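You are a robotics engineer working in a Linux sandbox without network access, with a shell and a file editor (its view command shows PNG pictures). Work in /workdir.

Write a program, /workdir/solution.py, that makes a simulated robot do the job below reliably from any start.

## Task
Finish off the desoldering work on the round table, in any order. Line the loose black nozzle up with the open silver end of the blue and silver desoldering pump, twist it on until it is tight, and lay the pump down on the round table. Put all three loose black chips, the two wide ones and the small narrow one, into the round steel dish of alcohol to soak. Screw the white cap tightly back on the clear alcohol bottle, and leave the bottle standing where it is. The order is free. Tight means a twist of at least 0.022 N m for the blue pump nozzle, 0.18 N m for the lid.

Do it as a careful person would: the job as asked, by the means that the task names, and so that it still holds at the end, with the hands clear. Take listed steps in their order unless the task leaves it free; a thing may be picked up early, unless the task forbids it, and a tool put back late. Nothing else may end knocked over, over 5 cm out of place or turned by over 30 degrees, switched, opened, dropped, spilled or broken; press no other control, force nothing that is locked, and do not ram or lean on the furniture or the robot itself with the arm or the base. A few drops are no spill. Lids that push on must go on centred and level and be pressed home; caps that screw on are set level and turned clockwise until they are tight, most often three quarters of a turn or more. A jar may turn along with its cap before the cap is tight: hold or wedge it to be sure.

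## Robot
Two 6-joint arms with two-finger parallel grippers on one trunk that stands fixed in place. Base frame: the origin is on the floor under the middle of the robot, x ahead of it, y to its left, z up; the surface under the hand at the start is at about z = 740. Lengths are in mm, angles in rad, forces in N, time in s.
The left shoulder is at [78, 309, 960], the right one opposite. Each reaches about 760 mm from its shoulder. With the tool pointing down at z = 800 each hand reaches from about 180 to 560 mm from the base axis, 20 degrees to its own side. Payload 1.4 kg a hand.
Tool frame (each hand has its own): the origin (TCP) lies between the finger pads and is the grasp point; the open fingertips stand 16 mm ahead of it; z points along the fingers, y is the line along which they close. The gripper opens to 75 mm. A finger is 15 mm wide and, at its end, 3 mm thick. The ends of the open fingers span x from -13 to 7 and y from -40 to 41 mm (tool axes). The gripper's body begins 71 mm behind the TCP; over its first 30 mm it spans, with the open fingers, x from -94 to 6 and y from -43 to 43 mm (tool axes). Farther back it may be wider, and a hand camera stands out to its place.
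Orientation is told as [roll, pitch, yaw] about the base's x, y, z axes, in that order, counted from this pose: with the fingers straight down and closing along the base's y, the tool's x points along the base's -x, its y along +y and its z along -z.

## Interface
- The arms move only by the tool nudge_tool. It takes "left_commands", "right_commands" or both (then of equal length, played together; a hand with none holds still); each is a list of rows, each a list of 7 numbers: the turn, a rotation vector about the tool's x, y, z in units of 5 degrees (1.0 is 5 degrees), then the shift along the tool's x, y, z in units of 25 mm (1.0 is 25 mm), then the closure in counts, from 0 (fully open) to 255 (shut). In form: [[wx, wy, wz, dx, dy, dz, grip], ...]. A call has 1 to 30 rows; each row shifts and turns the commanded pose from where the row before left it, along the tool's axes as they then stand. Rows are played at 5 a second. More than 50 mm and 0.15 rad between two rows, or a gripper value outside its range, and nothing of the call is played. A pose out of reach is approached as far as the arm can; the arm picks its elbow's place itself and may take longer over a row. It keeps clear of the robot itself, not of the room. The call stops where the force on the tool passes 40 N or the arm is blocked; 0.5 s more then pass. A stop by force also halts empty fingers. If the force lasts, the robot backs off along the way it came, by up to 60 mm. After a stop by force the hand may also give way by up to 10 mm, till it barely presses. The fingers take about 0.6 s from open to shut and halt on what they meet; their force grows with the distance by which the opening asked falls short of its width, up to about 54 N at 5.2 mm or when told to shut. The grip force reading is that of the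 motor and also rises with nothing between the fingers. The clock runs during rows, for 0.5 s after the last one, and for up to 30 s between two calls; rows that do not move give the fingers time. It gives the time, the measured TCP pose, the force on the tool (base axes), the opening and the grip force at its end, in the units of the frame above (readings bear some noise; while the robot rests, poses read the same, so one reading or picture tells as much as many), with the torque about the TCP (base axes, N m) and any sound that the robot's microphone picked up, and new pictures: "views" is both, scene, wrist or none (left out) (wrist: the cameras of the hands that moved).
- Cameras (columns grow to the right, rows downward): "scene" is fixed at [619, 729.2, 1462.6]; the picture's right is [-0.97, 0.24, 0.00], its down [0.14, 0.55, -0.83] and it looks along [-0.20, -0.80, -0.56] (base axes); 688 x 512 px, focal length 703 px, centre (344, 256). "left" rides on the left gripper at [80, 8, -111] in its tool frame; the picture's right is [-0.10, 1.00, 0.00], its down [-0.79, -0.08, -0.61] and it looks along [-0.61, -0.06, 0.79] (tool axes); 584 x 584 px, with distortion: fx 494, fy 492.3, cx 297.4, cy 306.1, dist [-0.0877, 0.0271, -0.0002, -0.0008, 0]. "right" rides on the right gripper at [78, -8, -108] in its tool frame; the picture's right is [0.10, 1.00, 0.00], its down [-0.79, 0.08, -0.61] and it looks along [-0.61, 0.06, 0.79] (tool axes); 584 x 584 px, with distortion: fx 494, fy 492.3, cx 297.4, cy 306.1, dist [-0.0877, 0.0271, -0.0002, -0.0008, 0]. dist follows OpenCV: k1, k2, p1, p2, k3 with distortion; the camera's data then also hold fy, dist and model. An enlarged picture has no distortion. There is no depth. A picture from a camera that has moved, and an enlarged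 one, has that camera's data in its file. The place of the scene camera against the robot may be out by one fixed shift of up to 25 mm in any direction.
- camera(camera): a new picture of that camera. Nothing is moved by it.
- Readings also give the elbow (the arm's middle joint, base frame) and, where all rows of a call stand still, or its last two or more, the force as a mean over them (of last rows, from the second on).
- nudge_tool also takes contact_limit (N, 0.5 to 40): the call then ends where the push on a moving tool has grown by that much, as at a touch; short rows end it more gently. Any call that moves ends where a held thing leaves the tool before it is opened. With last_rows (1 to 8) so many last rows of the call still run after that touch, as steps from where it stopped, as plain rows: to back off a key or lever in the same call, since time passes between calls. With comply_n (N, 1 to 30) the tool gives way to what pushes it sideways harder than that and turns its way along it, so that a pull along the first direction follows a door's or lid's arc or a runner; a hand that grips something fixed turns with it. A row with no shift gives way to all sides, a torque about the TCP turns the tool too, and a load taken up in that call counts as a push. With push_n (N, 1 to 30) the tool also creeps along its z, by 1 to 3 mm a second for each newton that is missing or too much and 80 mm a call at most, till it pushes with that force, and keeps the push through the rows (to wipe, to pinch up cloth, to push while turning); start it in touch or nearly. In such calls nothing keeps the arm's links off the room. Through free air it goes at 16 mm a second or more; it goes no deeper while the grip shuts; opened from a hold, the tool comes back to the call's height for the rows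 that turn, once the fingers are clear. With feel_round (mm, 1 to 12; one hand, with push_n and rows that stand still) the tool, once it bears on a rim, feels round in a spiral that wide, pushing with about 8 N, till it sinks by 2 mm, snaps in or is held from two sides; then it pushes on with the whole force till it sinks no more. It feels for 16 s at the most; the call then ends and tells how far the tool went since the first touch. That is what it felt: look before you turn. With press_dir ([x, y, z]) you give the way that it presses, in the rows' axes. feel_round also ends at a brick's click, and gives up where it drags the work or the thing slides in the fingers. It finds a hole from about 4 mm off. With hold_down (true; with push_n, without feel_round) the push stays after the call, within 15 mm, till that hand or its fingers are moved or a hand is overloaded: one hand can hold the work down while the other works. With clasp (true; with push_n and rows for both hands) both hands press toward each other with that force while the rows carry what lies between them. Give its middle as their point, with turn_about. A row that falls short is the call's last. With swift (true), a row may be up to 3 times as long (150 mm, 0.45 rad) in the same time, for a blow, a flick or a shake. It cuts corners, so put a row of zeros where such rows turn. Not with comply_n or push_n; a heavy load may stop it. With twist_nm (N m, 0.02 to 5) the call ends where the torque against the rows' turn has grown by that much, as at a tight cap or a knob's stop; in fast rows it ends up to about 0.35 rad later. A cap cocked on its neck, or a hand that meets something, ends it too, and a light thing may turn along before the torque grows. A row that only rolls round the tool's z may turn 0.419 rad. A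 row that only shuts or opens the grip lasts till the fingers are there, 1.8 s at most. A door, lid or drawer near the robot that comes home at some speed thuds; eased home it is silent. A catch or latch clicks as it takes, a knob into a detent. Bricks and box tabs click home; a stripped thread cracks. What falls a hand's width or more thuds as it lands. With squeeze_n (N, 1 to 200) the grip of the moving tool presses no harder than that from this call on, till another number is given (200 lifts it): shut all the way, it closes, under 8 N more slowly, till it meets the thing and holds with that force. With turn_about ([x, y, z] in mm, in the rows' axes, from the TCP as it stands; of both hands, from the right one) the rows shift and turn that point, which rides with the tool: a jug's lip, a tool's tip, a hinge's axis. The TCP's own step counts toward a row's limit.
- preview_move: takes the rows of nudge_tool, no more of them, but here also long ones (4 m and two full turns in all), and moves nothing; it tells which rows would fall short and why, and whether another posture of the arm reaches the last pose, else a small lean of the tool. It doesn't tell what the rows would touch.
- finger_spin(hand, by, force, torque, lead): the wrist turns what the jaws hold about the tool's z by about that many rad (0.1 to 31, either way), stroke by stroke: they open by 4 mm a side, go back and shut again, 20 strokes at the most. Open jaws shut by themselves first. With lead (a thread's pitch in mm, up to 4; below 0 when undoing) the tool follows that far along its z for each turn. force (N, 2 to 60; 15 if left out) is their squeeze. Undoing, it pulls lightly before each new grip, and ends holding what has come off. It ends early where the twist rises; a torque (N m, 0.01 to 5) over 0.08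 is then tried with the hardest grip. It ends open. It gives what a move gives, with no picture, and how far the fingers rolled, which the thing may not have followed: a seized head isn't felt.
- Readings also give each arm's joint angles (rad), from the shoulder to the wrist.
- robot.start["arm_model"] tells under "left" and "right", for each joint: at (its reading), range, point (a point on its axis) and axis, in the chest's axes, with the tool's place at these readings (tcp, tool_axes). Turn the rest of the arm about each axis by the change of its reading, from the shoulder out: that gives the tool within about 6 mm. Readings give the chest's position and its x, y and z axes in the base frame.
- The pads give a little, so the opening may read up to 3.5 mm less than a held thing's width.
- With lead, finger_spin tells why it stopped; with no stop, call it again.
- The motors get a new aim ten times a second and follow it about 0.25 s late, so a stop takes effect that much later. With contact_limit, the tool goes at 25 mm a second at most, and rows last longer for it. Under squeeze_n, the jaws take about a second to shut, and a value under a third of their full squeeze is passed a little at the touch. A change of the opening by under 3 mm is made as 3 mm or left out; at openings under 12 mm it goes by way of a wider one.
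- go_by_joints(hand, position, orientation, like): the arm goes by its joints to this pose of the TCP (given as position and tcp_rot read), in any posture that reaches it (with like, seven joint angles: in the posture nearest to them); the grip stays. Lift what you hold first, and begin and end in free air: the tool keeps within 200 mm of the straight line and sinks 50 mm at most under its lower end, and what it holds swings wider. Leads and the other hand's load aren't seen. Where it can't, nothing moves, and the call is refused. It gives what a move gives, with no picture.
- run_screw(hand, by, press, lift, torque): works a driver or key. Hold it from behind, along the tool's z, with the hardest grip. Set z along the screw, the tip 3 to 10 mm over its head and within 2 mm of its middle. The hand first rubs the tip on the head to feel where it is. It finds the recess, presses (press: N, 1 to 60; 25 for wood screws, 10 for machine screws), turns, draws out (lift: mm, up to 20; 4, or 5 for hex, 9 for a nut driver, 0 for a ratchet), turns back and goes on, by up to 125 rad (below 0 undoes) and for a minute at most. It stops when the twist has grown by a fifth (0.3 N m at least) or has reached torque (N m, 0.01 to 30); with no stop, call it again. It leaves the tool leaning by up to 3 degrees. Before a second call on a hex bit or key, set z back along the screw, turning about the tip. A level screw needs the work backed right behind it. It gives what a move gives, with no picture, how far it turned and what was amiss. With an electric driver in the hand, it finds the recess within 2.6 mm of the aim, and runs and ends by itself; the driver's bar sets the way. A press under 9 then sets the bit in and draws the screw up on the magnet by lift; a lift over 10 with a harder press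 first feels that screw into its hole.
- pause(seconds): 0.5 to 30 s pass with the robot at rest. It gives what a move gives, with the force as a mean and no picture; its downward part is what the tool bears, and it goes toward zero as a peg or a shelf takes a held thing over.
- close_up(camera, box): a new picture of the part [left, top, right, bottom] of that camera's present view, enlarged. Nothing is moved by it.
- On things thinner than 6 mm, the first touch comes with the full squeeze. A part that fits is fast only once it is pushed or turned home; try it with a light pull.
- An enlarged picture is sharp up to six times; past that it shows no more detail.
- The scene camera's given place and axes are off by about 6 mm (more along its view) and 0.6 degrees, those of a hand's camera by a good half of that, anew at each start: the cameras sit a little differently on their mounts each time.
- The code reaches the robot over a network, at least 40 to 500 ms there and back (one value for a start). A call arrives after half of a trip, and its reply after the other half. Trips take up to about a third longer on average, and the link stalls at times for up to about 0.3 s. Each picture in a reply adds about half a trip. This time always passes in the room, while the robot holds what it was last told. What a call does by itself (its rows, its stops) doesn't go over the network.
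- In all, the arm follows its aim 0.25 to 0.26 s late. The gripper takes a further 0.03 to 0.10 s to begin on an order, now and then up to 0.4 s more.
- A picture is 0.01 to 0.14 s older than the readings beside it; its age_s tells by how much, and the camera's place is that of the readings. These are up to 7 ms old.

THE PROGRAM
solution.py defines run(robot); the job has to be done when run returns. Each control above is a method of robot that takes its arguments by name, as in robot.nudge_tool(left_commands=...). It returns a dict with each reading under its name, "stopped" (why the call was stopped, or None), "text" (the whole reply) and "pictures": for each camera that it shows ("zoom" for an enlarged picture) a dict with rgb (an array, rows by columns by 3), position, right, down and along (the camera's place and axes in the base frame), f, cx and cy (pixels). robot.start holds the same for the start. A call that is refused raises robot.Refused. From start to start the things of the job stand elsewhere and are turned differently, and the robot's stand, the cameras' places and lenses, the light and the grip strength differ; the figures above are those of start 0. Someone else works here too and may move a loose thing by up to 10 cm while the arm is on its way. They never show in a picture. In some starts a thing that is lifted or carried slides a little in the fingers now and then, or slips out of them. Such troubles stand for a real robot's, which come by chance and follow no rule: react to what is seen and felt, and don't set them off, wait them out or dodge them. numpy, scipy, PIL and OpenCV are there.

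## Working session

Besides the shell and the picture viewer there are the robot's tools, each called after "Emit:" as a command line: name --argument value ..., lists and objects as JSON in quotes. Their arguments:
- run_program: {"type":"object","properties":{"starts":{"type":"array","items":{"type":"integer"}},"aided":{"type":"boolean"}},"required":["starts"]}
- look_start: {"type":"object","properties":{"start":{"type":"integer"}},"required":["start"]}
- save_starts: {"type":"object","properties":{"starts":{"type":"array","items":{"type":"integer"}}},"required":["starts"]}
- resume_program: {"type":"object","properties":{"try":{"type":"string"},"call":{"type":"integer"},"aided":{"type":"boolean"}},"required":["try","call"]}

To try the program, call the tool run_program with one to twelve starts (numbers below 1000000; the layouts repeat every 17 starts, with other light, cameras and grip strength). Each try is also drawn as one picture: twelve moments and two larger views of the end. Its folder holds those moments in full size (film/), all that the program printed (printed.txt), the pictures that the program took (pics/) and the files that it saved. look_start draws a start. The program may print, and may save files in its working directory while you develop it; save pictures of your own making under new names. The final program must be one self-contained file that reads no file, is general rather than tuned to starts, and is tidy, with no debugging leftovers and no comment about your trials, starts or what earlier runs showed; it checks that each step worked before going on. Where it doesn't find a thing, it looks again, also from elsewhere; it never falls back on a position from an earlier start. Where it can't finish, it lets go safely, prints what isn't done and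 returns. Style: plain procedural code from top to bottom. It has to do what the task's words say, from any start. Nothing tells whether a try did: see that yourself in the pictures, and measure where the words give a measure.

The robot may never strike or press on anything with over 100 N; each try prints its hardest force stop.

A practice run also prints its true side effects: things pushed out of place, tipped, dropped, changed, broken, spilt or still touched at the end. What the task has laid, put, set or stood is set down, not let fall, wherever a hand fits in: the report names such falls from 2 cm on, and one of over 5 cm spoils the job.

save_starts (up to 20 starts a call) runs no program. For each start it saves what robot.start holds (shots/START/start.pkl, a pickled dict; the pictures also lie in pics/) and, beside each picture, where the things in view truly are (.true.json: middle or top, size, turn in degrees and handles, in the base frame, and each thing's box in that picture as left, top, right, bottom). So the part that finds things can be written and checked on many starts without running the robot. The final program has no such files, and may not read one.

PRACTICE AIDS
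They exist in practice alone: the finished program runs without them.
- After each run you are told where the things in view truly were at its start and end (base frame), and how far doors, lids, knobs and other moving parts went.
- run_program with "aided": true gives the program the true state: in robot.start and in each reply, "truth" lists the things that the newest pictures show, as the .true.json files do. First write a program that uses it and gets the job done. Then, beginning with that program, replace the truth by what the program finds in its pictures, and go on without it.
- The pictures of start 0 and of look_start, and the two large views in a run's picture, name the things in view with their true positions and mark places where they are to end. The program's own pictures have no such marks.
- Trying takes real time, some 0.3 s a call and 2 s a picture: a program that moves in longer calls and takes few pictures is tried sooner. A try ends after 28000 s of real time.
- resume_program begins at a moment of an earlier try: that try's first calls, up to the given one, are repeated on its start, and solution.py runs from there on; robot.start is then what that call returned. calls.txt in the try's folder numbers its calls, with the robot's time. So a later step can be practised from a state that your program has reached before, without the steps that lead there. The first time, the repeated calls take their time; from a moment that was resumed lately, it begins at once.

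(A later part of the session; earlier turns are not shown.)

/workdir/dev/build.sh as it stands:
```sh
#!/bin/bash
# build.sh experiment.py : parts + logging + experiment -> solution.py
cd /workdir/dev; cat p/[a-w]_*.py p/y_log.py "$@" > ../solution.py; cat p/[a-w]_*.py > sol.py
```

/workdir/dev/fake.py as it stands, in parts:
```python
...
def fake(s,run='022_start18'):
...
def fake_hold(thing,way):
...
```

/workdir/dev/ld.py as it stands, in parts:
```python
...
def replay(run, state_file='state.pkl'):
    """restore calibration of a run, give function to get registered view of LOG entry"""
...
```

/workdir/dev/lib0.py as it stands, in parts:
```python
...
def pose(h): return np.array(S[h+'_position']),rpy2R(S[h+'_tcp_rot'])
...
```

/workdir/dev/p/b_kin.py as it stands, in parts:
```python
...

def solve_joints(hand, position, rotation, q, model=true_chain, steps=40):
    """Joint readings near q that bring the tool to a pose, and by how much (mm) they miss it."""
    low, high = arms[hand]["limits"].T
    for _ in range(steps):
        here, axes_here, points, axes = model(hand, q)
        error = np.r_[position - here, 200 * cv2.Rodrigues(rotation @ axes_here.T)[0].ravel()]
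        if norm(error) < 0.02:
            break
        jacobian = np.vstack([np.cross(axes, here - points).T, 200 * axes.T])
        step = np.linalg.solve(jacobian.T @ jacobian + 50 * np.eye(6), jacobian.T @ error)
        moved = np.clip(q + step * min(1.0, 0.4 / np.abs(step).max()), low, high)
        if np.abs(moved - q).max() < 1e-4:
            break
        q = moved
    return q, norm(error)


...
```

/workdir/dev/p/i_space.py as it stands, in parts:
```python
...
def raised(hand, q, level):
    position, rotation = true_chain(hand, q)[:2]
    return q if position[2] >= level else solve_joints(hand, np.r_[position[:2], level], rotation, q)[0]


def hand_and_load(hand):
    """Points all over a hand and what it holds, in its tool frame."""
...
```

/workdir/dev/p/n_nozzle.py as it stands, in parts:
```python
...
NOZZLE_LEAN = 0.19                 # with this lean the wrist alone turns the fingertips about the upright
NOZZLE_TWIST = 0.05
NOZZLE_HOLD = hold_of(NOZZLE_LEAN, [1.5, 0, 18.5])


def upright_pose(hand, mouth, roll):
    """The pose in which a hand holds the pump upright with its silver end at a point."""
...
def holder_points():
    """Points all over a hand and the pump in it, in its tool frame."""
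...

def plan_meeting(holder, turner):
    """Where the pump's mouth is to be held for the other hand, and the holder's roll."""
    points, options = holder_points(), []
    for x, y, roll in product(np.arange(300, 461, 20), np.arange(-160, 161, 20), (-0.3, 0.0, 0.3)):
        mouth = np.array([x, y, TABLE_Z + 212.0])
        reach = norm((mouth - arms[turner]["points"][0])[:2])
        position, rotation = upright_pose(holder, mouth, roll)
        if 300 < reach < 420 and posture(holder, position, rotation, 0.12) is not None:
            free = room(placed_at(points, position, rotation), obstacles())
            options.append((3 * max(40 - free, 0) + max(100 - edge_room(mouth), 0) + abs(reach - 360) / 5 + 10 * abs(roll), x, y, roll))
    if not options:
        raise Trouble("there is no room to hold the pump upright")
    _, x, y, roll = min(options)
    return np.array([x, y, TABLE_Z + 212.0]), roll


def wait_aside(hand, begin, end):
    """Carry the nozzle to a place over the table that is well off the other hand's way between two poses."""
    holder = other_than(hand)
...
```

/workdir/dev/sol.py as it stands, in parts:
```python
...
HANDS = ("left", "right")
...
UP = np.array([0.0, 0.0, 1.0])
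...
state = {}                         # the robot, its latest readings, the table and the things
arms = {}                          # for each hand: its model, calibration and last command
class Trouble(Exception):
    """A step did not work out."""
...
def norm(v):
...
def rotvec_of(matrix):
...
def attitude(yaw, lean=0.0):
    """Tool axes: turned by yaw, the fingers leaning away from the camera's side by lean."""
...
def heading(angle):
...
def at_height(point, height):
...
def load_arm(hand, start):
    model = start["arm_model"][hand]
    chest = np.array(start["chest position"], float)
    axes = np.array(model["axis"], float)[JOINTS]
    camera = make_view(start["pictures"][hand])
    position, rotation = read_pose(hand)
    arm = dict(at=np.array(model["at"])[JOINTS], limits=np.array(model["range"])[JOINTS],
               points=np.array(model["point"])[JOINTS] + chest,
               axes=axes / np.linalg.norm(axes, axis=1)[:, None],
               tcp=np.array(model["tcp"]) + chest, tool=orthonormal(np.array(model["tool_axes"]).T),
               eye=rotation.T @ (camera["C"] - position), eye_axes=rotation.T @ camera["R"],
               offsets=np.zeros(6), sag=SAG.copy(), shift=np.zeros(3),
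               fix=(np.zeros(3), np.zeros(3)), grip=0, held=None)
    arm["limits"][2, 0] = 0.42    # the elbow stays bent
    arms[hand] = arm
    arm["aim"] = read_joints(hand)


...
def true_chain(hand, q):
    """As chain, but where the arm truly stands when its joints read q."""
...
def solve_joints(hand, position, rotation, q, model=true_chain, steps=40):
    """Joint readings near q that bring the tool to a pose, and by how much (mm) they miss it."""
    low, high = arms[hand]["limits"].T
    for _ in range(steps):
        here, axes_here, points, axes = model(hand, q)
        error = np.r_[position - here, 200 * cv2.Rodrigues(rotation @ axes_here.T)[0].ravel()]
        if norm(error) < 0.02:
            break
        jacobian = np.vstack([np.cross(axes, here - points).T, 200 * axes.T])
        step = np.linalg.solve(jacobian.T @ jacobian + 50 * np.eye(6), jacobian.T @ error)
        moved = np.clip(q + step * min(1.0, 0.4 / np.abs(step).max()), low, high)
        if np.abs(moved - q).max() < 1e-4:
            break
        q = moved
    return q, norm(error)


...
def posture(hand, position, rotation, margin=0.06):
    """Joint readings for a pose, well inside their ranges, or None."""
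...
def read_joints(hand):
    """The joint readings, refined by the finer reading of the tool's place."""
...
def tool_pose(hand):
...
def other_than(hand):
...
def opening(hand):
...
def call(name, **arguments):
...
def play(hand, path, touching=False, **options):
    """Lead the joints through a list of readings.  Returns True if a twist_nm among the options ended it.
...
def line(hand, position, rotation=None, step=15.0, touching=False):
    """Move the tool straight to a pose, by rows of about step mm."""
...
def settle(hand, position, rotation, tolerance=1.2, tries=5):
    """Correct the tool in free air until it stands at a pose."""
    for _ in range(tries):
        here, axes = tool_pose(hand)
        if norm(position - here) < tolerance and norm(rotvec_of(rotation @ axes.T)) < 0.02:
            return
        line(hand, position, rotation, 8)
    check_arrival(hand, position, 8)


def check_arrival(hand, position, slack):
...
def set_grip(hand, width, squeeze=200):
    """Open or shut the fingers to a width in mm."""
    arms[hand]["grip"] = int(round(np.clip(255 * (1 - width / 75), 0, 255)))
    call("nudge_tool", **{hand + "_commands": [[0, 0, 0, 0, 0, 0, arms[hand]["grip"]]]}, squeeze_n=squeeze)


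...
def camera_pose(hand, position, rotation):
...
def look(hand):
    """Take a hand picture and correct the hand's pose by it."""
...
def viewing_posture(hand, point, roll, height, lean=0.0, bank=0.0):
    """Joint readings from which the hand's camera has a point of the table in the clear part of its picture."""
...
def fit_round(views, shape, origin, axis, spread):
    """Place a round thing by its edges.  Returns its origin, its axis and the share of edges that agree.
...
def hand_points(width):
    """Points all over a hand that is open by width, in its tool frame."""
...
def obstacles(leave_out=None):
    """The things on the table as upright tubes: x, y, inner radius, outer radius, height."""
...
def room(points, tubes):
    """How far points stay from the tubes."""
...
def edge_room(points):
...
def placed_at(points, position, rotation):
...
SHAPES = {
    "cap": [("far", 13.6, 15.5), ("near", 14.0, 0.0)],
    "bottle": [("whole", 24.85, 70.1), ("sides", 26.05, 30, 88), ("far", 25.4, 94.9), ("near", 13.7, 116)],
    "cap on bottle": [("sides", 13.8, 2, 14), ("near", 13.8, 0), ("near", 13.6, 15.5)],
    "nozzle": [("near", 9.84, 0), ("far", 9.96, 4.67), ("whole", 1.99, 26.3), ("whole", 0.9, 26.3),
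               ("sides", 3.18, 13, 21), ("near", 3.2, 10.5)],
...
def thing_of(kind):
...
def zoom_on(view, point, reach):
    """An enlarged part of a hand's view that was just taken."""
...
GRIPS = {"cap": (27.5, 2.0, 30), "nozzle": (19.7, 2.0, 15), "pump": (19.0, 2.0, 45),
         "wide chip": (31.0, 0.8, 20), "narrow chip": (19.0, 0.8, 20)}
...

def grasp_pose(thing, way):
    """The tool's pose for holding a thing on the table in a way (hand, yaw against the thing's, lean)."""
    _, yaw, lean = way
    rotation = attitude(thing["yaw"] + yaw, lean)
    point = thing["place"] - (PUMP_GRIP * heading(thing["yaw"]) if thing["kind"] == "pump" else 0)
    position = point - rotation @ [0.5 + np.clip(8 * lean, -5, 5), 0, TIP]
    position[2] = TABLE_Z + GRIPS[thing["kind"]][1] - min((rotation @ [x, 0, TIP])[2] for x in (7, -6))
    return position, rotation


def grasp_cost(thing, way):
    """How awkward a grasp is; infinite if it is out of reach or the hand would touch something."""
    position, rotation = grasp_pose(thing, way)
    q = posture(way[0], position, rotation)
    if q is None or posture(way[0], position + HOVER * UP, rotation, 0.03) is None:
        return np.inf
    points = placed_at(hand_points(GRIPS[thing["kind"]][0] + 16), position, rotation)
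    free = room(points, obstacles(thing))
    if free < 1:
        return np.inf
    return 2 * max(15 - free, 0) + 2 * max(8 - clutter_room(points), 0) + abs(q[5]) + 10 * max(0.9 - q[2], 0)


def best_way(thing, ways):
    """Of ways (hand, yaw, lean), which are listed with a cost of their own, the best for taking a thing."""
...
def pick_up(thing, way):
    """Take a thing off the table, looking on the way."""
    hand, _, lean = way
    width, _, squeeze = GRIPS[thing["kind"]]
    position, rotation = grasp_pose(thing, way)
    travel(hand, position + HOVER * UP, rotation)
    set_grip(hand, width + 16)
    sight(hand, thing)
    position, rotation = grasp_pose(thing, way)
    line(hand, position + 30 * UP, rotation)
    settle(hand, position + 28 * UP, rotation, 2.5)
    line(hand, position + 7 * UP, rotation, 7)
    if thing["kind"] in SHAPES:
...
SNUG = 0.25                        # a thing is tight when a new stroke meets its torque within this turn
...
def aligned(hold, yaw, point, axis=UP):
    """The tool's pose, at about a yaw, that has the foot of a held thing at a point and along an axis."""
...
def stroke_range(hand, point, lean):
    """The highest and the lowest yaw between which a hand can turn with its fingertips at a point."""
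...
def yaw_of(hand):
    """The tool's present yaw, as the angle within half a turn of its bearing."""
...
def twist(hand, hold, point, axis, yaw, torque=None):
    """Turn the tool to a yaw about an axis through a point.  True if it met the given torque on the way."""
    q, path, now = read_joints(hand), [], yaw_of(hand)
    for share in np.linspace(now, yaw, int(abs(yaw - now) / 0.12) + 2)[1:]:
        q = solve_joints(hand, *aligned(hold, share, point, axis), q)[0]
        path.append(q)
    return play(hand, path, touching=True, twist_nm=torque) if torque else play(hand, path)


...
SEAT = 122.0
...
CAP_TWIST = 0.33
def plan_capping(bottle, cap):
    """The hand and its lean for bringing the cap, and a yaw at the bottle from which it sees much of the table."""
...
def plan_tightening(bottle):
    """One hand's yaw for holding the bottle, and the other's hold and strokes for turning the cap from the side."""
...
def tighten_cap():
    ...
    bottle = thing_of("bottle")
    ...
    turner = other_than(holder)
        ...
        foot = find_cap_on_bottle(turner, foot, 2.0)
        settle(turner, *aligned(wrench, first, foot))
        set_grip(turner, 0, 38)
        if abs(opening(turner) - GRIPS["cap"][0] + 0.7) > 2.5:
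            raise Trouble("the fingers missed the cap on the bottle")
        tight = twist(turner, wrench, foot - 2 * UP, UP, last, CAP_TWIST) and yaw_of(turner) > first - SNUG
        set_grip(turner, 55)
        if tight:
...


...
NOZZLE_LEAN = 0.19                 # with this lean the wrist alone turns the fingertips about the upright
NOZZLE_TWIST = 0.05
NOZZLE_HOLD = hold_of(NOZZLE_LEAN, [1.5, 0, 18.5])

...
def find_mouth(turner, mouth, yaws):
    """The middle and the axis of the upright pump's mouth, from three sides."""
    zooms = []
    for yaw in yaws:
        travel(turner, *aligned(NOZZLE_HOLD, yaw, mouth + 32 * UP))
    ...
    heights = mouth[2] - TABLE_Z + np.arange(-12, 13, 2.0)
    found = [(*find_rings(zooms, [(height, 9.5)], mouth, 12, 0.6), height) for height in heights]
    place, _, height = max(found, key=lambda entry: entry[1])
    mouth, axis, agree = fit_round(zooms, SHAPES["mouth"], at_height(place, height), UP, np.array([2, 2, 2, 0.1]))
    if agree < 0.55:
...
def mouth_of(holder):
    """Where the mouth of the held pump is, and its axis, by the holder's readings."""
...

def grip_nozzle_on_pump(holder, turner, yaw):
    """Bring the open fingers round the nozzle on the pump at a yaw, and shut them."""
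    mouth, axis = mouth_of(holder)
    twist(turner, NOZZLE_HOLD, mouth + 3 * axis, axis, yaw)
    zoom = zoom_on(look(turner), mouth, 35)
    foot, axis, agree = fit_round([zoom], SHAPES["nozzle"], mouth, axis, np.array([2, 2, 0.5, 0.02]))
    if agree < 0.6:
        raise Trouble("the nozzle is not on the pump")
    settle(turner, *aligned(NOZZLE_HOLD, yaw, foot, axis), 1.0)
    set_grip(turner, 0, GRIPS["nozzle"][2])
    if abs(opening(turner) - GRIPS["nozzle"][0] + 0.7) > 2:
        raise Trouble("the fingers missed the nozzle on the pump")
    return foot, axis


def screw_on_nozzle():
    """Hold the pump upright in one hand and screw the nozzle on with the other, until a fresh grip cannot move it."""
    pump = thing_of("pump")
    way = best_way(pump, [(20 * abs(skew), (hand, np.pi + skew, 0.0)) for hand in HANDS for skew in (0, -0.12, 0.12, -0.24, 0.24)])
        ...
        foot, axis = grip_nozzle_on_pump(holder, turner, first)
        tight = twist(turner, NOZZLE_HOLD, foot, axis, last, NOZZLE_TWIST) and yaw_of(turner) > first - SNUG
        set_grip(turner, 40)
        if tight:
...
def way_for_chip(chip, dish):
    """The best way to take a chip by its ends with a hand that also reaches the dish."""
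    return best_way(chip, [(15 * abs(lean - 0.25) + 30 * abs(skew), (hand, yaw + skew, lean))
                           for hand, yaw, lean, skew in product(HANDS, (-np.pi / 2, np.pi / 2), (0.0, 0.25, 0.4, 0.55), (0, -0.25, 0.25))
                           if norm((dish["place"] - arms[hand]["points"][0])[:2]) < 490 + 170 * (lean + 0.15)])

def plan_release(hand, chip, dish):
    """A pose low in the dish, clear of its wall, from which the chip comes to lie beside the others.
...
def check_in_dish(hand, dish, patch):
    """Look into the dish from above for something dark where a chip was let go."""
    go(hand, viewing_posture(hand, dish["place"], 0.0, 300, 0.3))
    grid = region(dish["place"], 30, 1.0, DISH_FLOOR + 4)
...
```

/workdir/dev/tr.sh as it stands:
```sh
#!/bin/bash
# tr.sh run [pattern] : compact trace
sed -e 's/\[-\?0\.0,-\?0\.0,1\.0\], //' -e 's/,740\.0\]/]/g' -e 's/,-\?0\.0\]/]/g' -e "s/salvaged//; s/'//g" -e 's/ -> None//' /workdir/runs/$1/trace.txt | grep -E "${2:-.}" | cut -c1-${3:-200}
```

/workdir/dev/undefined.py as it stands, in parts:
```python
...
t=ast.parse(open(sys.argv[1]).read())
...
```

```bash
cd /workdir/dev; ./tr.sh 024_start30 "RAISED|STOP|plan_t|13.8" 150 | head -30; cat ../runs/024_start30/printed.txt; cat t45.py t46.py
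```

```text
[55 97.0] plan_tightening -> ... [left, 1.67, 1.3, [1.46, 0.66]]
[68 119.0] fit_round -> [[488.8,271.8,862.3], [0.01,0.01,1.0], 0.79] (sides, 13.8, 2, 14) d=[-1.8,-2.4,0.3]
[71 121.6] fit_round -> [[488.3,273.7,861.0], [0.01,-0.01,1.0], 0.79] (sides, 13.8, 2, 14) d=[-0.4,1.9,-1.3]
[82 133.6] fit_round -> [[491.3,271.3,860.7], [0.01,-0.01,1.0], 0.83] (sides, 13.8, 2, 14) d=[3.0,-2.3,-0.3]
[94 147.2] fit_round -> [[490.3,273.5,861.7], [-0.0,-0.01,1.0], 0.69] (sides, 13.8, 2, 14) d=[-1.1,2.1,1.0]
[103 158.4] fit_round -> [[492.1,274.1,860.9], [0.01,-0.01,1.0], 0.81] (sides, 13.8, 2, 14) d=[1.8,0.6,-0.9]
[139 230.4] plan_tightening -> ... [left, 1.68, 1.3, [1.46, 0.66]]
[154 271.1] fit_round -> [[492.0,272.2,860.6], [0.01,-0.0,1.0], 0.86] (sides, 13.8, 2, 14) d=[-0.6,-2.9,-1.4]
[157 273.8] fit_round -> [[491.8,274.5,859.2], [0.01,-0.01,1.0], 0.76] (sides, 13.8, 2, 14) d=[-0.2,2.3,-1.4]
[165 284.6] fit_round -> [[493.1,274.5,860.8], [0.02,-0.01,1.0], 0.78] (sides, 13.8, 2, 14) d=[1.4,0.0,1.6]
[177 298.0] fit_round -> [[493.5,274.6,860.5], [0.0,-0.02,1.0], 0.74] (sides, 13.8, 2, 14) d=[0.4,0.14,-0.25]
[187 310.8] fit_round -> [[494.7,275.4,859.2], [0.0,-0.01,1.0], 0.75] (sides, 13.8, 2, 14) d=[1.1,0.8,-1.4]
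[194 318.8] STOP stopped in row 3 (right hand): the torque grew by the amount asked; the commanded pose is 
[376 635.5] STOP stopped in row 11 (right hand): the torque grew by the amount asked; the commanded pose is
[384 645.2] STOP stopped in row 2 (right hand): the torque grew by the amount asked; the commanded pose is 
Could not screw the cap on the bottle: the right hand did not get where it was sent.
from fake import *
for s in range(17):
    fake(s); state['things']=[t for t in state['things'] if t['kind'] in('dish','bottle','pump','nozzle')]
    pump=thing_of('pump')
    way = best_way(pump, [(20 * abs(skew), (hand, np.pi + skew, 0.0)) for hand in HANDS for skew in (0, -0.12, 0.12, -0.24, 0.24)])
    holder, turner = way[0], other_than(way[0])
    mouth, roll = plan_meeting(holder, turner)
    up=upright_pose(holder,mouth,roll)
    n=thing_of('nozzle'); fake_hold(n,best_way(n,any_yaw(turner,NOZZLE_LEAN)))
    state['readings'][turner+'_grip_width']=19
    got=[]
    sol.travel=lambda h,p,r: got.append((p,r))
    wait_aside(turner,grasp_pose(pump,way),up)
    P=placed_at(hand_and_load(turner),*got[0])
    q0=posture(holder,grasp_pose(pump,way)[0]+60*UP,grasp_pose(pump,way)[1],0.01); q1=posture(holder,*up)
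    o=[]
    for level in (800,900,960):
        a,b=raised(holder,q0,level),raised(holder,q1,level)
        o.append(min(cKDTree(P[:,:2]).query(placed_at(holder_points(),*true_chain(holder,q)[:2])[:,:2])[0].min() for q in np.linspace(a,b,20)))
    print(s,way,mouth,roll,'stroke',np.round(np.diff(stroke_range(turner,mouth,NOZZLE_LEAN)),2),'wait',got[0][0],'edge',round(edge_room(got[0][0])),'mouth edge',round(edge_room(mouth)),np.round(o))
from fake import *
ims=[]
for s in range(17):
    fake(s); state['things']=[t for t in state['things'] if t['kind']!='cap']
    im=np.full((200,200,3),255,np.uint8); cv2.circle(im,(100,100),82,(0,0,0),1); o=[]
    for k,kind in enumerate(('wide chip','wide chip','narrow chip')):
        chip,dish=thing_of(kind),thing_of('dish')
        way=way_for_chip(chip,dish); fake_hold(chip,way); t=time.time()
        p,R,patch=plan_release(way[0],chip,dish)
        wall = np.array([[*dish["place"][:2], DISH_INNER, *SIZES["dish"]]])
        ov=np.mean(cKDTree(state['soaking']).query(patch)[0]<4)
        state['soaking']=np.vstack([state['soaking'],patch]); arms[way[0]]['held']=None
        o.append(f"{way[0][0]} l{way[2]:.2f}>{np.arcsin(R[2,0]*-1):.2f} z{(p+R@chip['foot'])[2]-743.5:4.1f} ov{ov:.2f} room{room(placed_at(hand_points(chip['width']+6),p,R),wall):.1f} {time.time()-t:.1f}s |")
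        for q in patch: cv2.circle(im,(int(100+2*q[0]),int(100+2*q[1])),2,[(255,0,0),(0,150,0),(0,0,255)][k],-1)
    cv2.putText(im,str(s),(3,15),0,.5,(0,0,0)); ims.append(im); print(s,*o,viewing_posture('right',dish['place'],0,300,.3) is not None,viewing_posture('left',dish['place'],0,300,.3) is not None)
save(ims,6)
```

```bash
cd /workdir/dev; cat > t49.py <<'E'
from ld import *
LOG,F=replay('024_start19')
seen=set()
for i,(n,a,r,p) in enumerate(LOG):
    if r.get('stopped') and r['stopped'][-60:] not in seen:
        seen.add(r['stopped'][-60:]); print(i,n,{k:(len(v) if isinstance(v,list) else v) for k,v in a.items()},r['stopped']); 
E
python3 t49.py; ./tr.sh 024_start19 "near, 9.84|twist|RAISED|STOP|9.25" 230 | head -24
```

```text
131 nudge_tool {'right_commands': 12, 'twist_nm': 0.33, 'views': 'wrist'} stopped in row 6 (right hand): the torque grew by the amount asked; the commanded pose is now the measured one
347 nudge_tool {'right_commands': 1, 'squeeze_n': 15} stopped in row 1 (right hand): the held thing left the tool; the commanded pose is now the measured one
[110 152.5] twist -> False [0.66, 0.33] F=[-1.0, -4.2, 0.9] Mz=0.09 off=[-2.5,-1.7,-1.4] yaw=0.67 [(l bottle, [403.0, 195.0, 807.0], 1.0, 0), (lid, [403.0, 195.0, 871.0], -143.0, 0)]
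[118 165.1] twist -> False [0.66, 0.33] F=[-2.7, -4.5, 1.2] Mz=0.11 off=[-4.1,-1.6,-3.6] yaw=0.68 [(l bottle, [404.0, 194.0, 807.0], 1.0, 1), (lid, [404.0, 195.0, 870.0], 138.0, 1)]
[125 176.0] twist -> False [0.66, 0.33] F=[-3.2, -7.0, 3.4] Mz=0.08 off=[-3.0,-0.5,0.8] yaw=0.67 [(l bottle, [404.0, 196.0, 807.0], 1.0, 0), (lid, [405.0, 196.0, 869.0], 58.0, 0)]
[132 186.5] STOP stopped in row 6 (right hand): the torque grew by the amount asked; the commanded pose is 
[132 186.5] twist -> True [0.66, 0.33] F=[-2.7, -2.6, 0.4] Mz=-0.1 off=[-3.5,-2.2,1.5] yaw=1.54 [(l bottle, [403.0, 196.0, 807.0], -1.0, 1), (lid, [403.0, 197.0, 869.0], 25.0, 1)]
[144 197.1] STOP stopped in row 2 (right hand): the torque grew by the amount asked; the commanded pose is 
[144 197.1] twist -> True [0.66, 0.33] F=[-1.5, -2.3, 0.1] Mz=-0.11 off=[-1.2,0.4,1.2] yaw=2.03 [(l bottle, [404.0, 196.0, 808.0], -1.0, 2), (lid, [403.0, 197.0, 870.0], 27.0, 2)]
[179 254.4] best_way (wide chip, [363.4,-72.4], 1.79, 0.79) ... -> [right, -1.57, 0.25] 
[218 309.4] pick_up RAISED Trouble(the fingers missed the narrow chip)
[279 420.6] fit_round -> [[292.5,-76.7], 0.95] (near, 9.84, 0) d=[0.45,-0.3]
[283 423.9] fit_round -> [[292.6,-76.6], 0.97] (near, 9.84, 0) d=[0.09,0.06]
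[322 510.3] fit_round -> [[397.5,-161.5,953.0], [-0.03,0.04,1.0], 0.59] (whole, 9.25, 0) d=[0.31,-0.27,1.0]
[326 513.0] fit_round -> [[2.0,0.2,17.0], [-0.19,0.01,-0.98], 0.93] (near, 9.84, 0) d=[-0.41,0.19,-0.03]
[327 513.0] fit_round -> [[397.7,-161.2,952.9], [-0.02,0.04,1.0], 0.85] (whole, 9.25, 0) d=[0.12,0.34,-0.09]
[335 525.6] twist -> False [0.46, 0.05] F=[5.6, 2.4, 1.8] Mz=0.08 off=[-1.1,-0.3,2.2] yaw=0.45 [(ing pump, [401.0, -174.0, 876.0], 17.0, 1), (p nozzle, [400.0, -172.0, 967.0], -65.0, 2)]
[338 531.9] twist -> False [-1.08, 0.05] F=[-5.6, -2.0, -3.4] Mz=0.06 off=[0.3,-1.1,-1.0] yaw=-1.08 [(ing pump, [402.0, -175.0, 880.0], 17.0, 2), (p nozzle, [399.0, -172.0, 971.0], -153.0, 2)]
[342 538.6] fit_round -> [[396.9,-161.6,956.9], [-0.02,0.03,1.0], 0.93] (near, 9.84, 0) d=[0.2,-0.48,-0.13]
[348 546.0] STOP stopped in row 1 (right hand): the held thing left the tool; the commanded pose is now the
[424 713.4] fit_round -> [[396.4,-161.1,958.6], [0.0,0.01,1.0], 0.7] (whole, 9.25, 0) d=[0.06,-0.31,0.59]
[428 716.4] fit_round -> [[397.8,-163.5,957.7], [0.02,-0.05,1.0], 0.83] (near, 9.84, 0) d=[1.4,-2.3,-1.0]
[510 892.5] fit_round -> [[397.9,-161.2,959.3], [0.02,0.0,1.0], 0.61] (whole, 9.25, 0) d=[0.7,-0.6,1.3]
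[514 895.4] fit_round -> [[398.0,-163.7,958.3], [0.02,-0.05,1.0], 0.83] (near, 9.84, 0) d=[0.1,-2.5,-0.9]
[576 1031.7] STOP stopped in row 5 (left hand): the held thing left the tool; the commanded pose is now the 
```

```bash
cd /workdir/dev/p; python3 - <<'E'
import re
def sub(f,a,b,n=1):
    s=open(f).read(); assert s.count(a)>=1,(f,a); 
    assert n!=1 or s.count(a)==1,(f,a,s.count(a))
    open(f,'w').write(s.replace(a,b))
# constrained IK
sub('b_kin.py','''        step = np.linalg.solve(jacobian.T @ jacobian + 50 * np.eye(6), jacobian.T @ error)
        moved''','''        pull = jacobian.T @ error
        jacobian *= ((q > low) | (pull > 0)) & ((q < high) | (pull < 0))
        step = np.linalg.solve(jacobian.T @ jacobian + 50 * np.eye(6), jacobian.T @ error)
        moved''')
sub('b_kin.py','''    arm["limits"][2, 0] = 0.42    # the elbow stays bent
''','''    arm["limits"][2, 0] = 0.52     # the elbow stays bent
    arm["limits"][3, 1] -= 0.03    # and the wrist off its end
''')
sub('c_move.py','''    """Correct the tool in free air until it stands at a pose."""
    for _ in range(tries):
        here, axes = tool_pose(hand)
        if norm(position - here) < tolerance and norm(rotvec_of(rotation @ axes.T)) < 0.02:
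            return
        line(hand, position, rotation, 8)
    check_arrival(hand, position, 8)
''','''    """Correct the tool in free air until it stands at a pose, asking for less after so many tries."""
    for slack in [0] * tries + [2, 3, 4, 6]:
        here, axes = tool_pose(hand)
        if norm(position - here) < tolerance + slack and norm(rotvec_of(rotation @ axes.T)) < 0.02 + 0.01 * slack:
            return
        line(hand, position, rotation, 8)
    check_arrival(hand, position, 8)
''')
sub('c_move.py','''    call("nudge_tool", **{hand + "_commands": [[0, 0, 0, 0, 0, 0, arms[hand]["grip"]]]}, squeeze_n=squeeze)
''','''    if call("nudge_tool", **{hand + "_commands": [[0, 0, 0, 0, 0, 0, arms[hand]["grip"]]]}, squeeze_n=squeeze)["stopped"]:
        arms[hand]["aim"] = read_joints(hand)
''')
sub('l_screw.py','''    return play(hand, path, touching=True, twist_nm=torque) if torque else play(hand, path)
''','''    return play(hand, path, arms[hand]["grip"] == 255, **({"twist_nm": torque} if torque else {}))


def tightening_stroke(hand, hold, point, axis, yaws, torque, last_pull):
    """Turn a gripped thing from the first to the last of two yaws.  True if it would not turn any more.

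    The hand springs back a little from a stop by torque, so a tight thing gets a last pull without one.
    """
    tight = twist(hand, hold, point, axis, yaws[1], torque) and yaw_of(hand) > yaws[0] - SNUG
    if tight:
        twist(hand, hold, point, axis, yaw_of(hand) - last_pull)
    return tight
''')
sub('m_cap.py','''        tight = twist(turner, wrench, foot - 2 * UP, UP, last, CAP_TWIST) and yaw_of(turner) > first - SNUG
''','''        tight = tightening_stroke(turner, wrench, foot - UP, UP, (first, last), CAP_TWIST, 0.12)
''')
sub('m_cap.py','''        settle(turner, *aligned(wrench, first, foot))
''','''        settle(turner, *aligned(wrench, first, foot), 2.0, 3)
''')
sub('n_nozzle.py','''        tight = twist(turner, NOZZLE_HOLD, foot, axis, last, NOZZLE_TWIST) and yaw_of(turner) > first - SNUG
''','''        tight = tightening_stroke(turner, NOZZLE_HOLD, foot, axis, (first, last), NOZZLE_TWIST, 0.35)
''')
sub('n_nozzle.py','[1.5, 0, 18.5]','[1.5, 0, 16.5]')
sub('n_nozzle.py','''    """The middle and the axis of the upright pump's mouth, from three sides."""
    zooms = []
''','''    """The middle and the axis of the upright pump's mouth, with or without the nozzle on it, from three sides."""
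    top, shape = (0.0, SHAPES["mouth"]) if arms[turner]["held"] else (4.67, SHAPES["nozzle"] + SHAPES["mouth"][1:])
    zooms = []
''')
sub('n_nozzle.py','[(height, 9.5)], mouth, 12','[(height + top, 9.5)], mouth, 12')
sub('n_nozzle.py','fit_round(zooms, SHAPES["mouth"], at_height','fit_round(zooms, shape, at_height')
s=open('n_nozzle.py').read()
a=s.index('def grip_nozzle_on_pump'); b=s.index('def screw_on_nozzle')
s=s[:a]+'''def grip_nozzle_on_pump(holder, turner, yaw):
    """Bring the open fingers round the nozzle on the pump at a yaw, and shut them; lower down if they slide off."""
    for lower in (0.0, 1.5, 3.0):
        mouth, axis = mouth_of(holder)
        twist(turner, NOZZLE_HOLD, mouth + 3 * axis, axis, yaw)
        zoom = zoom_on(look(turner), mouth, 35)
        foot, axis, agree = fit_round([zoom], SHAPES["nozzle"], mouth, axis, np.array([2, 2, 0.5, 0.02]))
        if agree < 0.6:
            raise Trouble("the nozzle is not on the pump")
        settle(turner, *aligned(NOZZLE_HOLD, yaw, foot - lower * axis, axis), 1.0)
        set_grip(turner, 0, GRIPS["nozzle"][2])
        if abs(opening(turner) - GRIPS["nozzle"][0] + 0.7) < 2:
            return foot - lower * axis, axis
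        set_grip(turner, 40)
    raise Trouble("the fingers missed the nozzle on the pump")


'''+s[b:]
open('n_nozzle.py','w').write(s)
# crosswise grip for the narrow chip
sub('k_pick.py','''def grasp_pose(thing, way):''','''def span(thing, way):
    """A thing's width between the fingers."""
    crosswise = thing["kind"] == "narrow chip" and abs(np.cos(way[1])) > 0.7
    return 8.0 if crosswise else GRIPS[thing["kind"]][0]


def grasp_pose(thing, way):''')
sub('k_pick.py','hand_points(GRIPS[thing["kind"]][0] + 16)','hand_points(span(thing, way) + 16)')
sub('k_pick.py','''    width, _, squeeze = GRIPS[thing["kind"]]
''','''    width, squeeze = span(thing, way), GRIPS[thing["kind"]][2]
''')
sub('o_chips.py','''    """The best way to take a chip by its ends with a hand that also reaches the dish."""
    return best_way(chip, [(15 * abs(lean - 0.25) + 30 * abs(skew), (hand, yaw + skew, lean))
                           for hand, yaw, lean, skew in product(HANDS, (-np.pi / 2, np.pi / 2), (0.0, 0.25, 0.4, 0.55), (0, -0.25, 0.25))
''','''    """The best way to take a chip, by its ends if there is room, with a hand that also reaches the dish."""
    sides = [(0, -np.pi / 2), (0, np.pi / 2)] + ([(12, 0.0), (12, np.pi)] if chip["kind"] == "narrow chip" else [])
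    return best_way(chip, [(cost + 15 * abs(lean - 0.25) + 30 * abs(skew), (hand, yaw + skew, lean))
                           for hand, (cost, yaw), lean, skew in product(HANDS, sides, (0.0, 0.25, 0.4, 0.55), (0, -0.25, 0.25))
''')
sub('o_chips.py','viewing_posture(hand, dish["place"], 0.0, 300, 0.3)','viewing_posture(hand, dish["place"], 0.0, 310, -0.3)')
E
cd ..; ./build.sh; python3 undefined.py sol.py
cat > t46.py <<'E'
from fake import *
for s in range(17):
    fake(s); o=[]
    b=thing_of('bottle'); o.append(str(short:=[round(x,2) if not isinstance(x,str) else x[0] for x in plan_capping(b,thing_of('cap'))]))
    state['things']=[t for t in state['things'] if t['kind']!='cap']
    h,hy,w,f,l=plan_tightening(b); t=other_than(h)
    el=[posture(t,*aligned(w,y,at_height(b['place'],SEAT)))[2] for y in (f,l)]
    o.append(f"{h[0]} lean{w['lean']} stroke{f-l:.2f} el{np.round(el,2)} |")
    for k,kind in enumerate(('wide chip','wide chip','narrow chip')):
        chip,dish=thing_of(kind),thing_of('dish')
        way=way_for_chip(chip,dish); c=grasp_cost(chip,way); fake_hold(chip,way); chip['width']=span(chip,way)-.7
        p,R,patch=plan_release(way[0],chip,dish)
        state['soaking']=np.vstack([state['soaking'],patch]); arms[way[0]]['held']=None
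        o.append(f"{way[0][0]} y{way[1]:.2f} l{way[2]:.2f} c{c:.0f} |")
    q=viewing_posture(way[0],dish['place'],0,310,-.3)
    C=camera_pose(way[0],*true_chain(way[0],q)[:2])['C']; d=C-dish['place']
    print(s,*o,'view',round(np.arctan2(norm(d[:2]),d[2]),2))
E
sed -i 's/    state\[.clutter.\]=cKDTree/    for h in HANDS: arms[h]["limits"][2,0]=0.52; arms[h]["limits"][3,1]=1.506\n&/' fake.py; python3 t46.py; python3 t45.py
```

```text
undefined set()
unused set()
0 ['l', 0.19, np.float64(-0.92)] l lean1.15 stroke1.40 el[1.21 1.9 ] | r y1.57 l0.25 c1 | r y1.57 l0.25 c0 | r y-1.57 l0.55 c17 | view 0.55
1 ['l', 0.19, np.float64(-0.71)] l lean1.15 stroke1.40 el[1.09 1.82] | r y-1.57 l0.55 c17 | r y-1.57 l0.25 c0 | r y1.57 l0.25 c0 | view 0.5
2 ['l', 0.19, np.float64(-1.09)] l lean1.15 stroke1.40 el[0.79 1.66] | r y-1.57 l0.25 c0 | r y1.57 l0.25 c1 | r y1.57 l0.00 c1 | view 0.55
3 ['l', 0.19, np.float64(-1.19)] l lean1.15 stroke1.20 el[0.71 1.45] | l y1.57 l0.25 c1 | r y1.57 l0.25 c0 | r y-1.57 l0.25 c1 | view 0.5
4 ['l', 0.19, np.float64(-0.84)] l lean1.15 stroke1.40 el[1.15 2.1 ] | r y-1.32 l0.55 c4 | r y1.57 l0.25 c1 | r y1.57 l0.00 c2 | view 0.45
5 ['l', 0.19, np.float64(-1.13)] l lean1.3 stroke1.33 el[0.73 1.4 ] | r y1.57 l0.25 c0 | r y-1.57 l0.25 c3 | r y-1.57 l0.25 c0 | view 0.55
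6 ['l', 0.19, np.float64(-0.92)] l lean1.15 stroke1.40 el[0.68 1.61] | r y1.57 l0.25 c0 | r y1.57 l0.25 c1 | r y1.57 l0.25 c0 | view 0.55
7 ['l', 0.19, np.float64(-1.07)] l lean1.3 stroke1.33 el[0.96 1.77] | r y-1.82 l0.55 c4 | r y1.57 l0.25 c1 | r y-1.57 l0.25 c1 | view 0.55
8 ['l', 0.19, np.float64(-1.05)] l lean1.3 stroke1.33 el[0.87 1.72] | r y1.57 l0.25 c0 | r y-1.57 l0.25 c3 | r y1.57 l0.55 c5 | view 0.65
9 ['l', 0.19, np.float64(-0.92)] l lean1.15 stroke1.40 el[0.65 1.6 ] | l y-1.57 l0.55 c1 | r y1.57 l0.25 c0 | r y1.82 l0.00 c9 | view 0.65
10 ['l', 0.19, np.float64(-0.9)] l lean1.3 stroke1.33 el[1.03 1.57] | r y-1.57 l0.40 c0 | r y1.57 l0.25 c1 | l y-1.32 l0.55 c28 | view 0.75
11 ['l', 0.19, np.float64(-0.52)] l lean1.15 stroke1.40 el[1.18 2.12] | r y1.57 l0.25 c5 | r y1.57 l0.25 c2 | r y1.32 l0.25 c25 | view 0.55
12 ['l', 0.19, np.float64(-1.29)] l lean1.3 stroke1.40 el[0.86 1.69] | r y1.57 l0.25 c15 | r y1.57 l0.25 c0 | r y-1.57 l0.25 c1 | view 0.55
13 ['l', 0.19, np.float64(-1.17)] l lean1.3 stroke0.80 el[0.59 0.91] | l y1.57 l0.55 c1 | r y-1.82 l0.40 c8 | r y1.57 l0.55 c16 | view 0.65
14 ['l', 0.19, np.float64(-0.78)] l lean1.15 stroke1.40 el[1.05 2.04] | r y-1.57 l0.25 c0 | r y-1.57 l0.25 c0 | r y-1.57 l0.25 c2 | view 0.55
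15 ['l', 0.19, np.float64(-0.53)] l lean1.15 stroke1.40 el[1.12 2.08] | r y-1.57 l0.40 c0 | r y1.57 l0.25 c1 | r y-1.57 l0.55 c7 | view 0.65
16 ['l', 0.19, np.float64(-1.01)] l lean1.3 stroke1.33 el[0.96 1.77] | r y1.82 l0.55 c18 | r y1.57 l0.25 c1 | r y1.57 l0.55 c6 | view 0.55
0 ('left', 3.141592653589793, 0.0) [ 380. -100.  952.] -0.3 stroke [-2.13] wait [ 491.28 -254.61  830.  ] edge 60 mouth edge 120 [72. 60. 55.]
1 ('left', 3.141592653589793, 0.0) [ 420. -100.  952.] 0.0 stroke [-1.07] wait [ 566. -223.  830.] edge 60 mouth edge 106 [70. 61. 57.]
2 ('left', 3.141592653589793, 0.0) [ 400. -160.  952.] -0.3 stroke [-2.13] wait [ 616.5  -210.44  830.  ] edge 40 mouth edge 97 [60. 54. 52.]
3 ('left', 3.141592653589793, 0.0) [ 380. -100.  952.] 0.3 stroke [-2.13] wait [ 568.72 -184.61  830.  ] edge 60 mouth edge 81 [61. 52. 49.]
4 ('left', 3.141592653589793, 0.0) [400. -80. 952.] 0.3 stroke [-1.33] wait [ 453.73 -244.55  830.  ] edge 60 mouth edge 145 [62. 49. 45.]
5 ('left', 2.901592653589793, 0.0) [ 380. -100.  952.] 0.3 stroke [-2.13] wait [ 568.72 -184.61  830.  ] edge 60 mouth edge 81 [64. 56. 54.]
6 ('left', 3.141592653589793, 0.0) [ 380. -100.  952.] 0.3 stroke [-2.13] wait [ 606.27 -173.55  830.  ] edge 60 mouth edge 81 [77. 68. 65.]
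7 ('left', 3.141592653589793, 0.0) [ 420. -100.  952.] 0.0 stroke [-1.07] wait [ 566. -223.  830.] edge 60 mouth edge 106 [70. 61. 57.]
8 ('left', 3.141592653589793, 0.0) [ 440. -160.  952.] 0.3 stroke [-1.33] wait [ 555.33 -294.    830.  ] edge 20 mouth edge 79 [67. 55. 63.]
9 ('left', 3.141592653589793, 0.0) [ 380. -100.  952.] 0.3 stroke [-2.13] wait [ 606.27 -173.55  830.  ] edge 60 mouth edge 81 [77. 68. 65.]
10 ('left', 3.141592653589793, 0.0) [ 420. -120.  952.] 0.3 stroke [-1.33] wait [ 601. -227.  830.] edge 20 mouth edge 44 [67. 60. 56.]
11 ('left', 3.141592653589793, 0.0) [ 420. -100.  952.] 0.0 stroke [-1.07] wait [ 566. -223.  830.] edge 60 mouth edge 106 [70. 61. 57.]
12 ('left', 3.141592653589793, 0.0) [400. -80. 952.] 0.3 stroke [-1.33] wait [ 453.73 -244.55  830.  ] edge 60 mouth edge 145 [62. 49. 45.]
13 ('left', 3.141592653589793, 0.0) [400. -80. 952.] 0.3 stroke [-1.33] wait [ 604.72 -148.61  830.  ] edge 60 mouth edge 59 [63. 54. 52.]
14 ('left', 3.141592653589793, 0.0) [ 400. -160.  952.] -0.3 stroke [-2.13] wait [ 616.5  -210.44  830.  ] edge 40 mouth edge 97 [60. 54. 52.]
15 ('left', 3.141592653589793, 0.0) [ 440. -160.  952.] 0.3 stroke [-1.33] wait [ 555.33 -294.    830.  ] edge 20 mouth edge 79 [67. 55. 63.]
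16 ('left', 3.021592653589793, 0.0) [ 440. -160.  952.] 0.3 stroke [-1.33] wait [ 555.33 -294.    830.  ] edge 20 mouth edge 79 [69. 59. 65.]
```

```bash
cd /workdir/dev/p; cat > ../ed.py <<'E'
def sub(f,a,b,n=1):
    f='/workdir/dev/p/'+f
    s=open(f).read(); assert s.count(a)>=1,(f,a)
    assert n!=1 or s.count(a)==1,(f,a,s.count(a))
    open(f,'w').write(s.replace(a,b))
def func(f,name,text):
    """replace a top-level function"""
    import re
    f='/workdir/dev/p/'+f
    s=open(f).read(); a=s.index('def '+name+'('); m=re.search(r'\n\n\n(?=\S)|\n\n\n\Z|\n*\Z',s[a:]); b=a+m.start()
    open(f,'w').write(s[:a]+text.strip('\n')+s[b:])
E
cd ..; python3 - <<'E'
from ed import *
sub('b_kin.py','''    arm["limits"][2, 0] = 0.52     # the elbow stays bent
    arm["limits"][3, 1] -= 0.03    # and the wrist off its end
''','''    arm["limits"][2, 0] = 0.5    # the elbow stays bent
''')
sub('b_kin.py','''model=true_chain, steps=40):
    """Joint readings near q that bring the tool to a pose, and by how much (mm) they miss it."""
    low, high = arms[hand]["limits"].T
''','''model=true_chain, steps=40, margin=0.0):
    """Joint readings near q that bring the tool to a pose, and by how much (mm) they miss it."""
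    low, high = (arms[hand]["limits"] + [margin, -margin]).T
''')
sub('i_space.py','rotation, q)[0]\n\n\ndef hand_and_load','rotation, q, margin=0.08)[0]\n\n\ndef hand_and_load')
E
sed -i 's/=0.52; arms\[h\]\["limits"\]\[3,1\]=1.506/=0.5/' fake.py; ./build.sh; python3 t45.py | cut -c1-120; cat > t50.py <<'E'
from fake import *
fake(0)
for z in (932,942,952):
  for r in range(280,441,20):
    m=arms['right']['points'][0]+r*heading(0.55); m[2]=z
    print(r,round(-np.diff(stroke_range('right',m,NOZZLE_LEAN))[0],1),end=' | ')
  print(z)
q=posture('right',np.array([553,-255,831.]),attitude(0.09,0.2))
for level in (860,900,960,1040):
    r=raised('right',q,level); print(r,true_chain('right',r)[0],rotvec_of(true_chain('right',r)[1]@true_chain('right',q)[1].T))
E
python3 t50.py
```

```text
0 ('left', 3.141592653589793, 0.0) [ 380. -100.  952.] -0.3 stroke [-2.4] wait [ 491.28 -254.61  830.  ] edge 60 mouth e
1 ('left', 3.141592653589793, 0.0) [ 420. -100.  952.] 0.0 stroke [-1.6] wait [ 566. -223.  830.] edge 60 mouth edge 106
2 ('left', 3.141592653589793, 0.0) [ 400. -160.  952.] -0.3 stroke [-2.4] wait [ 616.5  -210.44  830.  ] edge 40 mouth e
3 ('left', 3.141592653589793, 0.0) [ 380. -100.  952.] 0.3 stroke [-2.4] wait [ 568.72 -184.61  830.  ] edge 60 mouth ed
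4 ('left', 3.141592653589793, 0.0) [400. -80. 952.] 0.3 stroke [-1.6] wait [ 453.73 -244.55  830.  ] edge 60 mouth edge 
5 ('left', 2.901592653589793, 0.0) [ 380. -100.  952.] 0.3 stroke [-2.4] wait [ 568.72 -184.61  830.  ] edge 60 mouth ed
6 ('left', 3.141592653589793, 0.0) [ 380. -100.  952.] 0.3 stroke [-2.4] wait [ 606.27 -173.55  830.  ] edge 60 mouth ed
7 ('left', 3.141592653589793, 0.0) [ 420. -100.  952.] 0.0 stroke [-1.6] wait [ 566. -223.  830.] edge 60 mouth edge 106
8 ('left', 3.141592653589793, 0.0) [ 440. -160.  952.] 0.3 stroke [-1.6] wait [ 555.33 -294.    830.  ] edge 20 mouth ed
9 ('left', 3.141592653589793, 0.0) [ 380. -100.  952.] 0.3 stroke [-2.4] wait [ 606.27 -173.55  830.  ] edge 60 mouth ed
10 ('left', 3.141592653589793, 0.0) [ 420. -120.  952.] 0.3 stroke [-1.87] wait [ 601. -227.  830.] edge 20 mouth edge 4
11 ('left', 3.141592653589793, 0.0) [ 420. -100.  952.] 0.0 stroke [-1.6] wait [ 566. -223.  830.] edge 60 mouth edge 10
12 ('left', 3.141592653589793, 0.0) [400. -80. 952.] 0.3 stroke [-1.6] wait [ 453.73 -244.55  830.  ] edge 60 mouth edge
13 ('left', 3.141592653589793, 0.0) [400. -80. 952.] 0.3 stroke [-1.6] wait [ 604.72 -148.61  830.  ] edge 60 mouth edge
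14 ('left', 3.141592653589793, 0.0) [ 400. -160.  952.] -0.3 stroke [-2.4] wait [ 616.5  -210.44  830.  ] edge 40 mouth 
15 ('left', 3.141592653589793, 0.0) [ 440. -160.  952.] 0.3 stroke [-1.6] wait [ 555.33 -294.    830.  ] edge 20 mouth e
16 ('left', 3.021592653589793, 0.0) [ 440. -160.  952.] 0.3 stroke [-1.6] wait [ 555.33 -294.    830.  ] edge 20 mouth e
280 3.9 | 300 3.9 | 320 3.9 | 340 3.7 | 360 3.5 | 380 3.2 | 400 2.7 | 420 2.1 | 440 1.6 | 932
280 3.7 | 300 3.5 | 320 3.5 | 340 3.2 | 360 2.9 | 380 2.7 | 400 2.4 | 420 1.9 | 440 0.8 | 942
280 3.2 | 300 3.2 | 320 2.9 | 340 2.9 | 360 2.7 | 380 2.4 | 400 1.9 | 420 1.1 | 440 -0.0 | 952
[0.07 0.97 0.85 1.16 1.55 0.  ] [ 552.99 -255.    860.  ] [ 0. -0. -0.]
[0.07 1.   0.65 1.34 1.55 0.  ] [ 552.99 -255.    900.  ] [ 0. -0. -0.]
[0.07 0.92 0.58 1.44 1.55 0.  ] [ 544.53 -255.77  955.48] [ 0.   -0.05 -0.  ]
[0.07 0.77 0.58 1.46 1.55 0.  ] [ 535.52 -256.59 1021.96] [ 0.02 -0.18 -0.  ]
```

```bash
cd /workdir/dev; python3 - <<'E'
from ed import *
func('n_nozzle.py','plan_meeting','''
def plan_meeting(holder, turner):
    """Where the pump's mouth is to be held for the other hand to turn in long strokes, and the holder's roll."""
    base, reaches = arms[turner]["points"][0], np.arange(280, 441, 20)
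    strokes = [np.subtract(*stroke_range(turner, at_height(base + [reach, 0, 0], MOUTH_HEIGHT), NOZZLE_LEAN)) for reach in reaches]
    points, options = holder_points(), []
    for x, y, roll in product(np.arange(300, 461, 20), np.arange(-200, 201, 20), (-0.3, 0.0, 0.3)):
        mouth = at_height((x, y), MOUTH_HEIGHT)
        stroke = np.interp(norm((mouth - base)[:2]), reaches, strokes, 0, 0)
        position, rotation = upright_pose(holder, mouth, roll)
        if stroke > 1.5 and posture(holder, position, rotation, 0.12) is not None:
            free = room(placed_at(points, position, rotation), obstacles())
            options.append((3 * max(35 - free, 0) + max(100 - edge_room(mouth), 0) + 25 * max(3 - stroke, 0) + 10 * abs(roll), x, y, roll))
    if not options:
        raise Trouble("there is no room to hold the pump upright")
    _, x, y, roll = min(options)
    return at_height((x, y), MOUTH_HEIGHT), roll
''')
sub('n_nozzle.py','NOZZLE_TWIST = 0.05\n','NOZZLE_TWIST = 0.05\nMOUTH_HEIGHT = 206.0\n')
E
./build.sh; sed -i "s/'mouth edge',round(edge_room(mouth))/'mouth edge',round(edge_room(mouth)),'free',round(room(placed_at(holder_points(),*up),obstacles()))/; s/print(s,way,/print(s,/" t45.py; python3 t45.py
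```

```text
0 [ 380. -100.  946.] -0.3 stroke [-2.67] wait [ 491.28 -254.61  830.  ] edge 60 mouth edge 120 free 30 [72. 60. 58.]
1 [ 420. -120.  946.] 0.3 stroke [-2.13] wait [ 604.72 -219.61  830.  ] edge 60 mouth edge 94 free 27 [59. 50. 48.]
2 [ 420. -180.  946.] -0.3 stroke [-2.67] wait [ 438.91 -318.09  830.  ] edge -40 mouth edge 88 free 37 [72. 68. 67.]
3 [ 380. -100.  946.] 0.3 stroke [-2.67] wait [ 568.72 -184.61  830.  ] edge 60 mouth edge 81 free 27 [61. 52. 49.]
4 [ 380. -100.  946.] -0.3 stroke [-2.67] wait [ 491.28 -254.61  830.  ] edge 60 mouth edge 120 free 26 [72. 60. 58.]
5 [ 380. -100.  946.] 0.3 stroke [-2.67] wait [ 568.72 -184.61  830.  ] edge 60 mouth edge 81 free 27 [63. 56. 54.]
6 [ 380. -100.  946.] 0.3 stroke [-2.67] wait [ 606.27 -173.55  830.  ] edge 60 mouth edge 81 free 27 [77. 67. 65.]
7 [ 420. -120.  946.] 0.3 stroke [-2.13] wait [ 604.72 -219.61  830.  ] edge 60 mouth edge 94 free 27 [59. 50. 48.]
8 [ 420. -180.  946.] 0.3 stroke [-2.67] wait [ 601. -298.  830.] edge 20 mouth edge 51 free 37 [57. 46. 54.]
9 [ 380. -100.  946.] 0.3 stroke [-2.67] wait [ 606.27 -173.55  830.  ] edge 60 mouth edge 81 free 27 [77. 67. 65.]
10 [ 440. -120.  946.] 0.3 stroke [-1.6] wait [ 601. -227.  830.] edge 20 mouth edge 59 free 39 [65. 59. 57.]
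11 [ 420. -120.  946.] 0.3 stroke [-2.13] wait [ 604.72 -219.61  830.  ] edge 60 mouth edge 94 free 27 [59. 50. 48.]
12 [ 380. -100.  946.] -0.3 stroke [-2.67] wait [ 491.28 -254.61  830.  ] edge 60 mouth edge 120 free 30 [72. 60. 58.]
13 [400. -80. 946.] 0.3 stroke [-1.87] wait [ 604.72 -148.61  830.  ] edge 60 mouth edge 59 free 39 [63. 54. 52.]
14 [ 420. -180.  946.] -0.3 stroke [-2.67] wait [ 438.91 -318.09  830.  ] edge -40 mouth edge 88 free 37 [72. 68. 67.]
15 [ 420. -180.  946.] 0.3 stroke [-2.67] wait [ 601. -298.  830.] edge 20 mouth edge 51 free 37 [57. 46. 54.]
16 [ 420. -180.  946.] 0.3 stroke [-2.67] wait [ 601. -298.  830.] edge 20 mouth edge 51 free 37 [59. 48. 55.]
```

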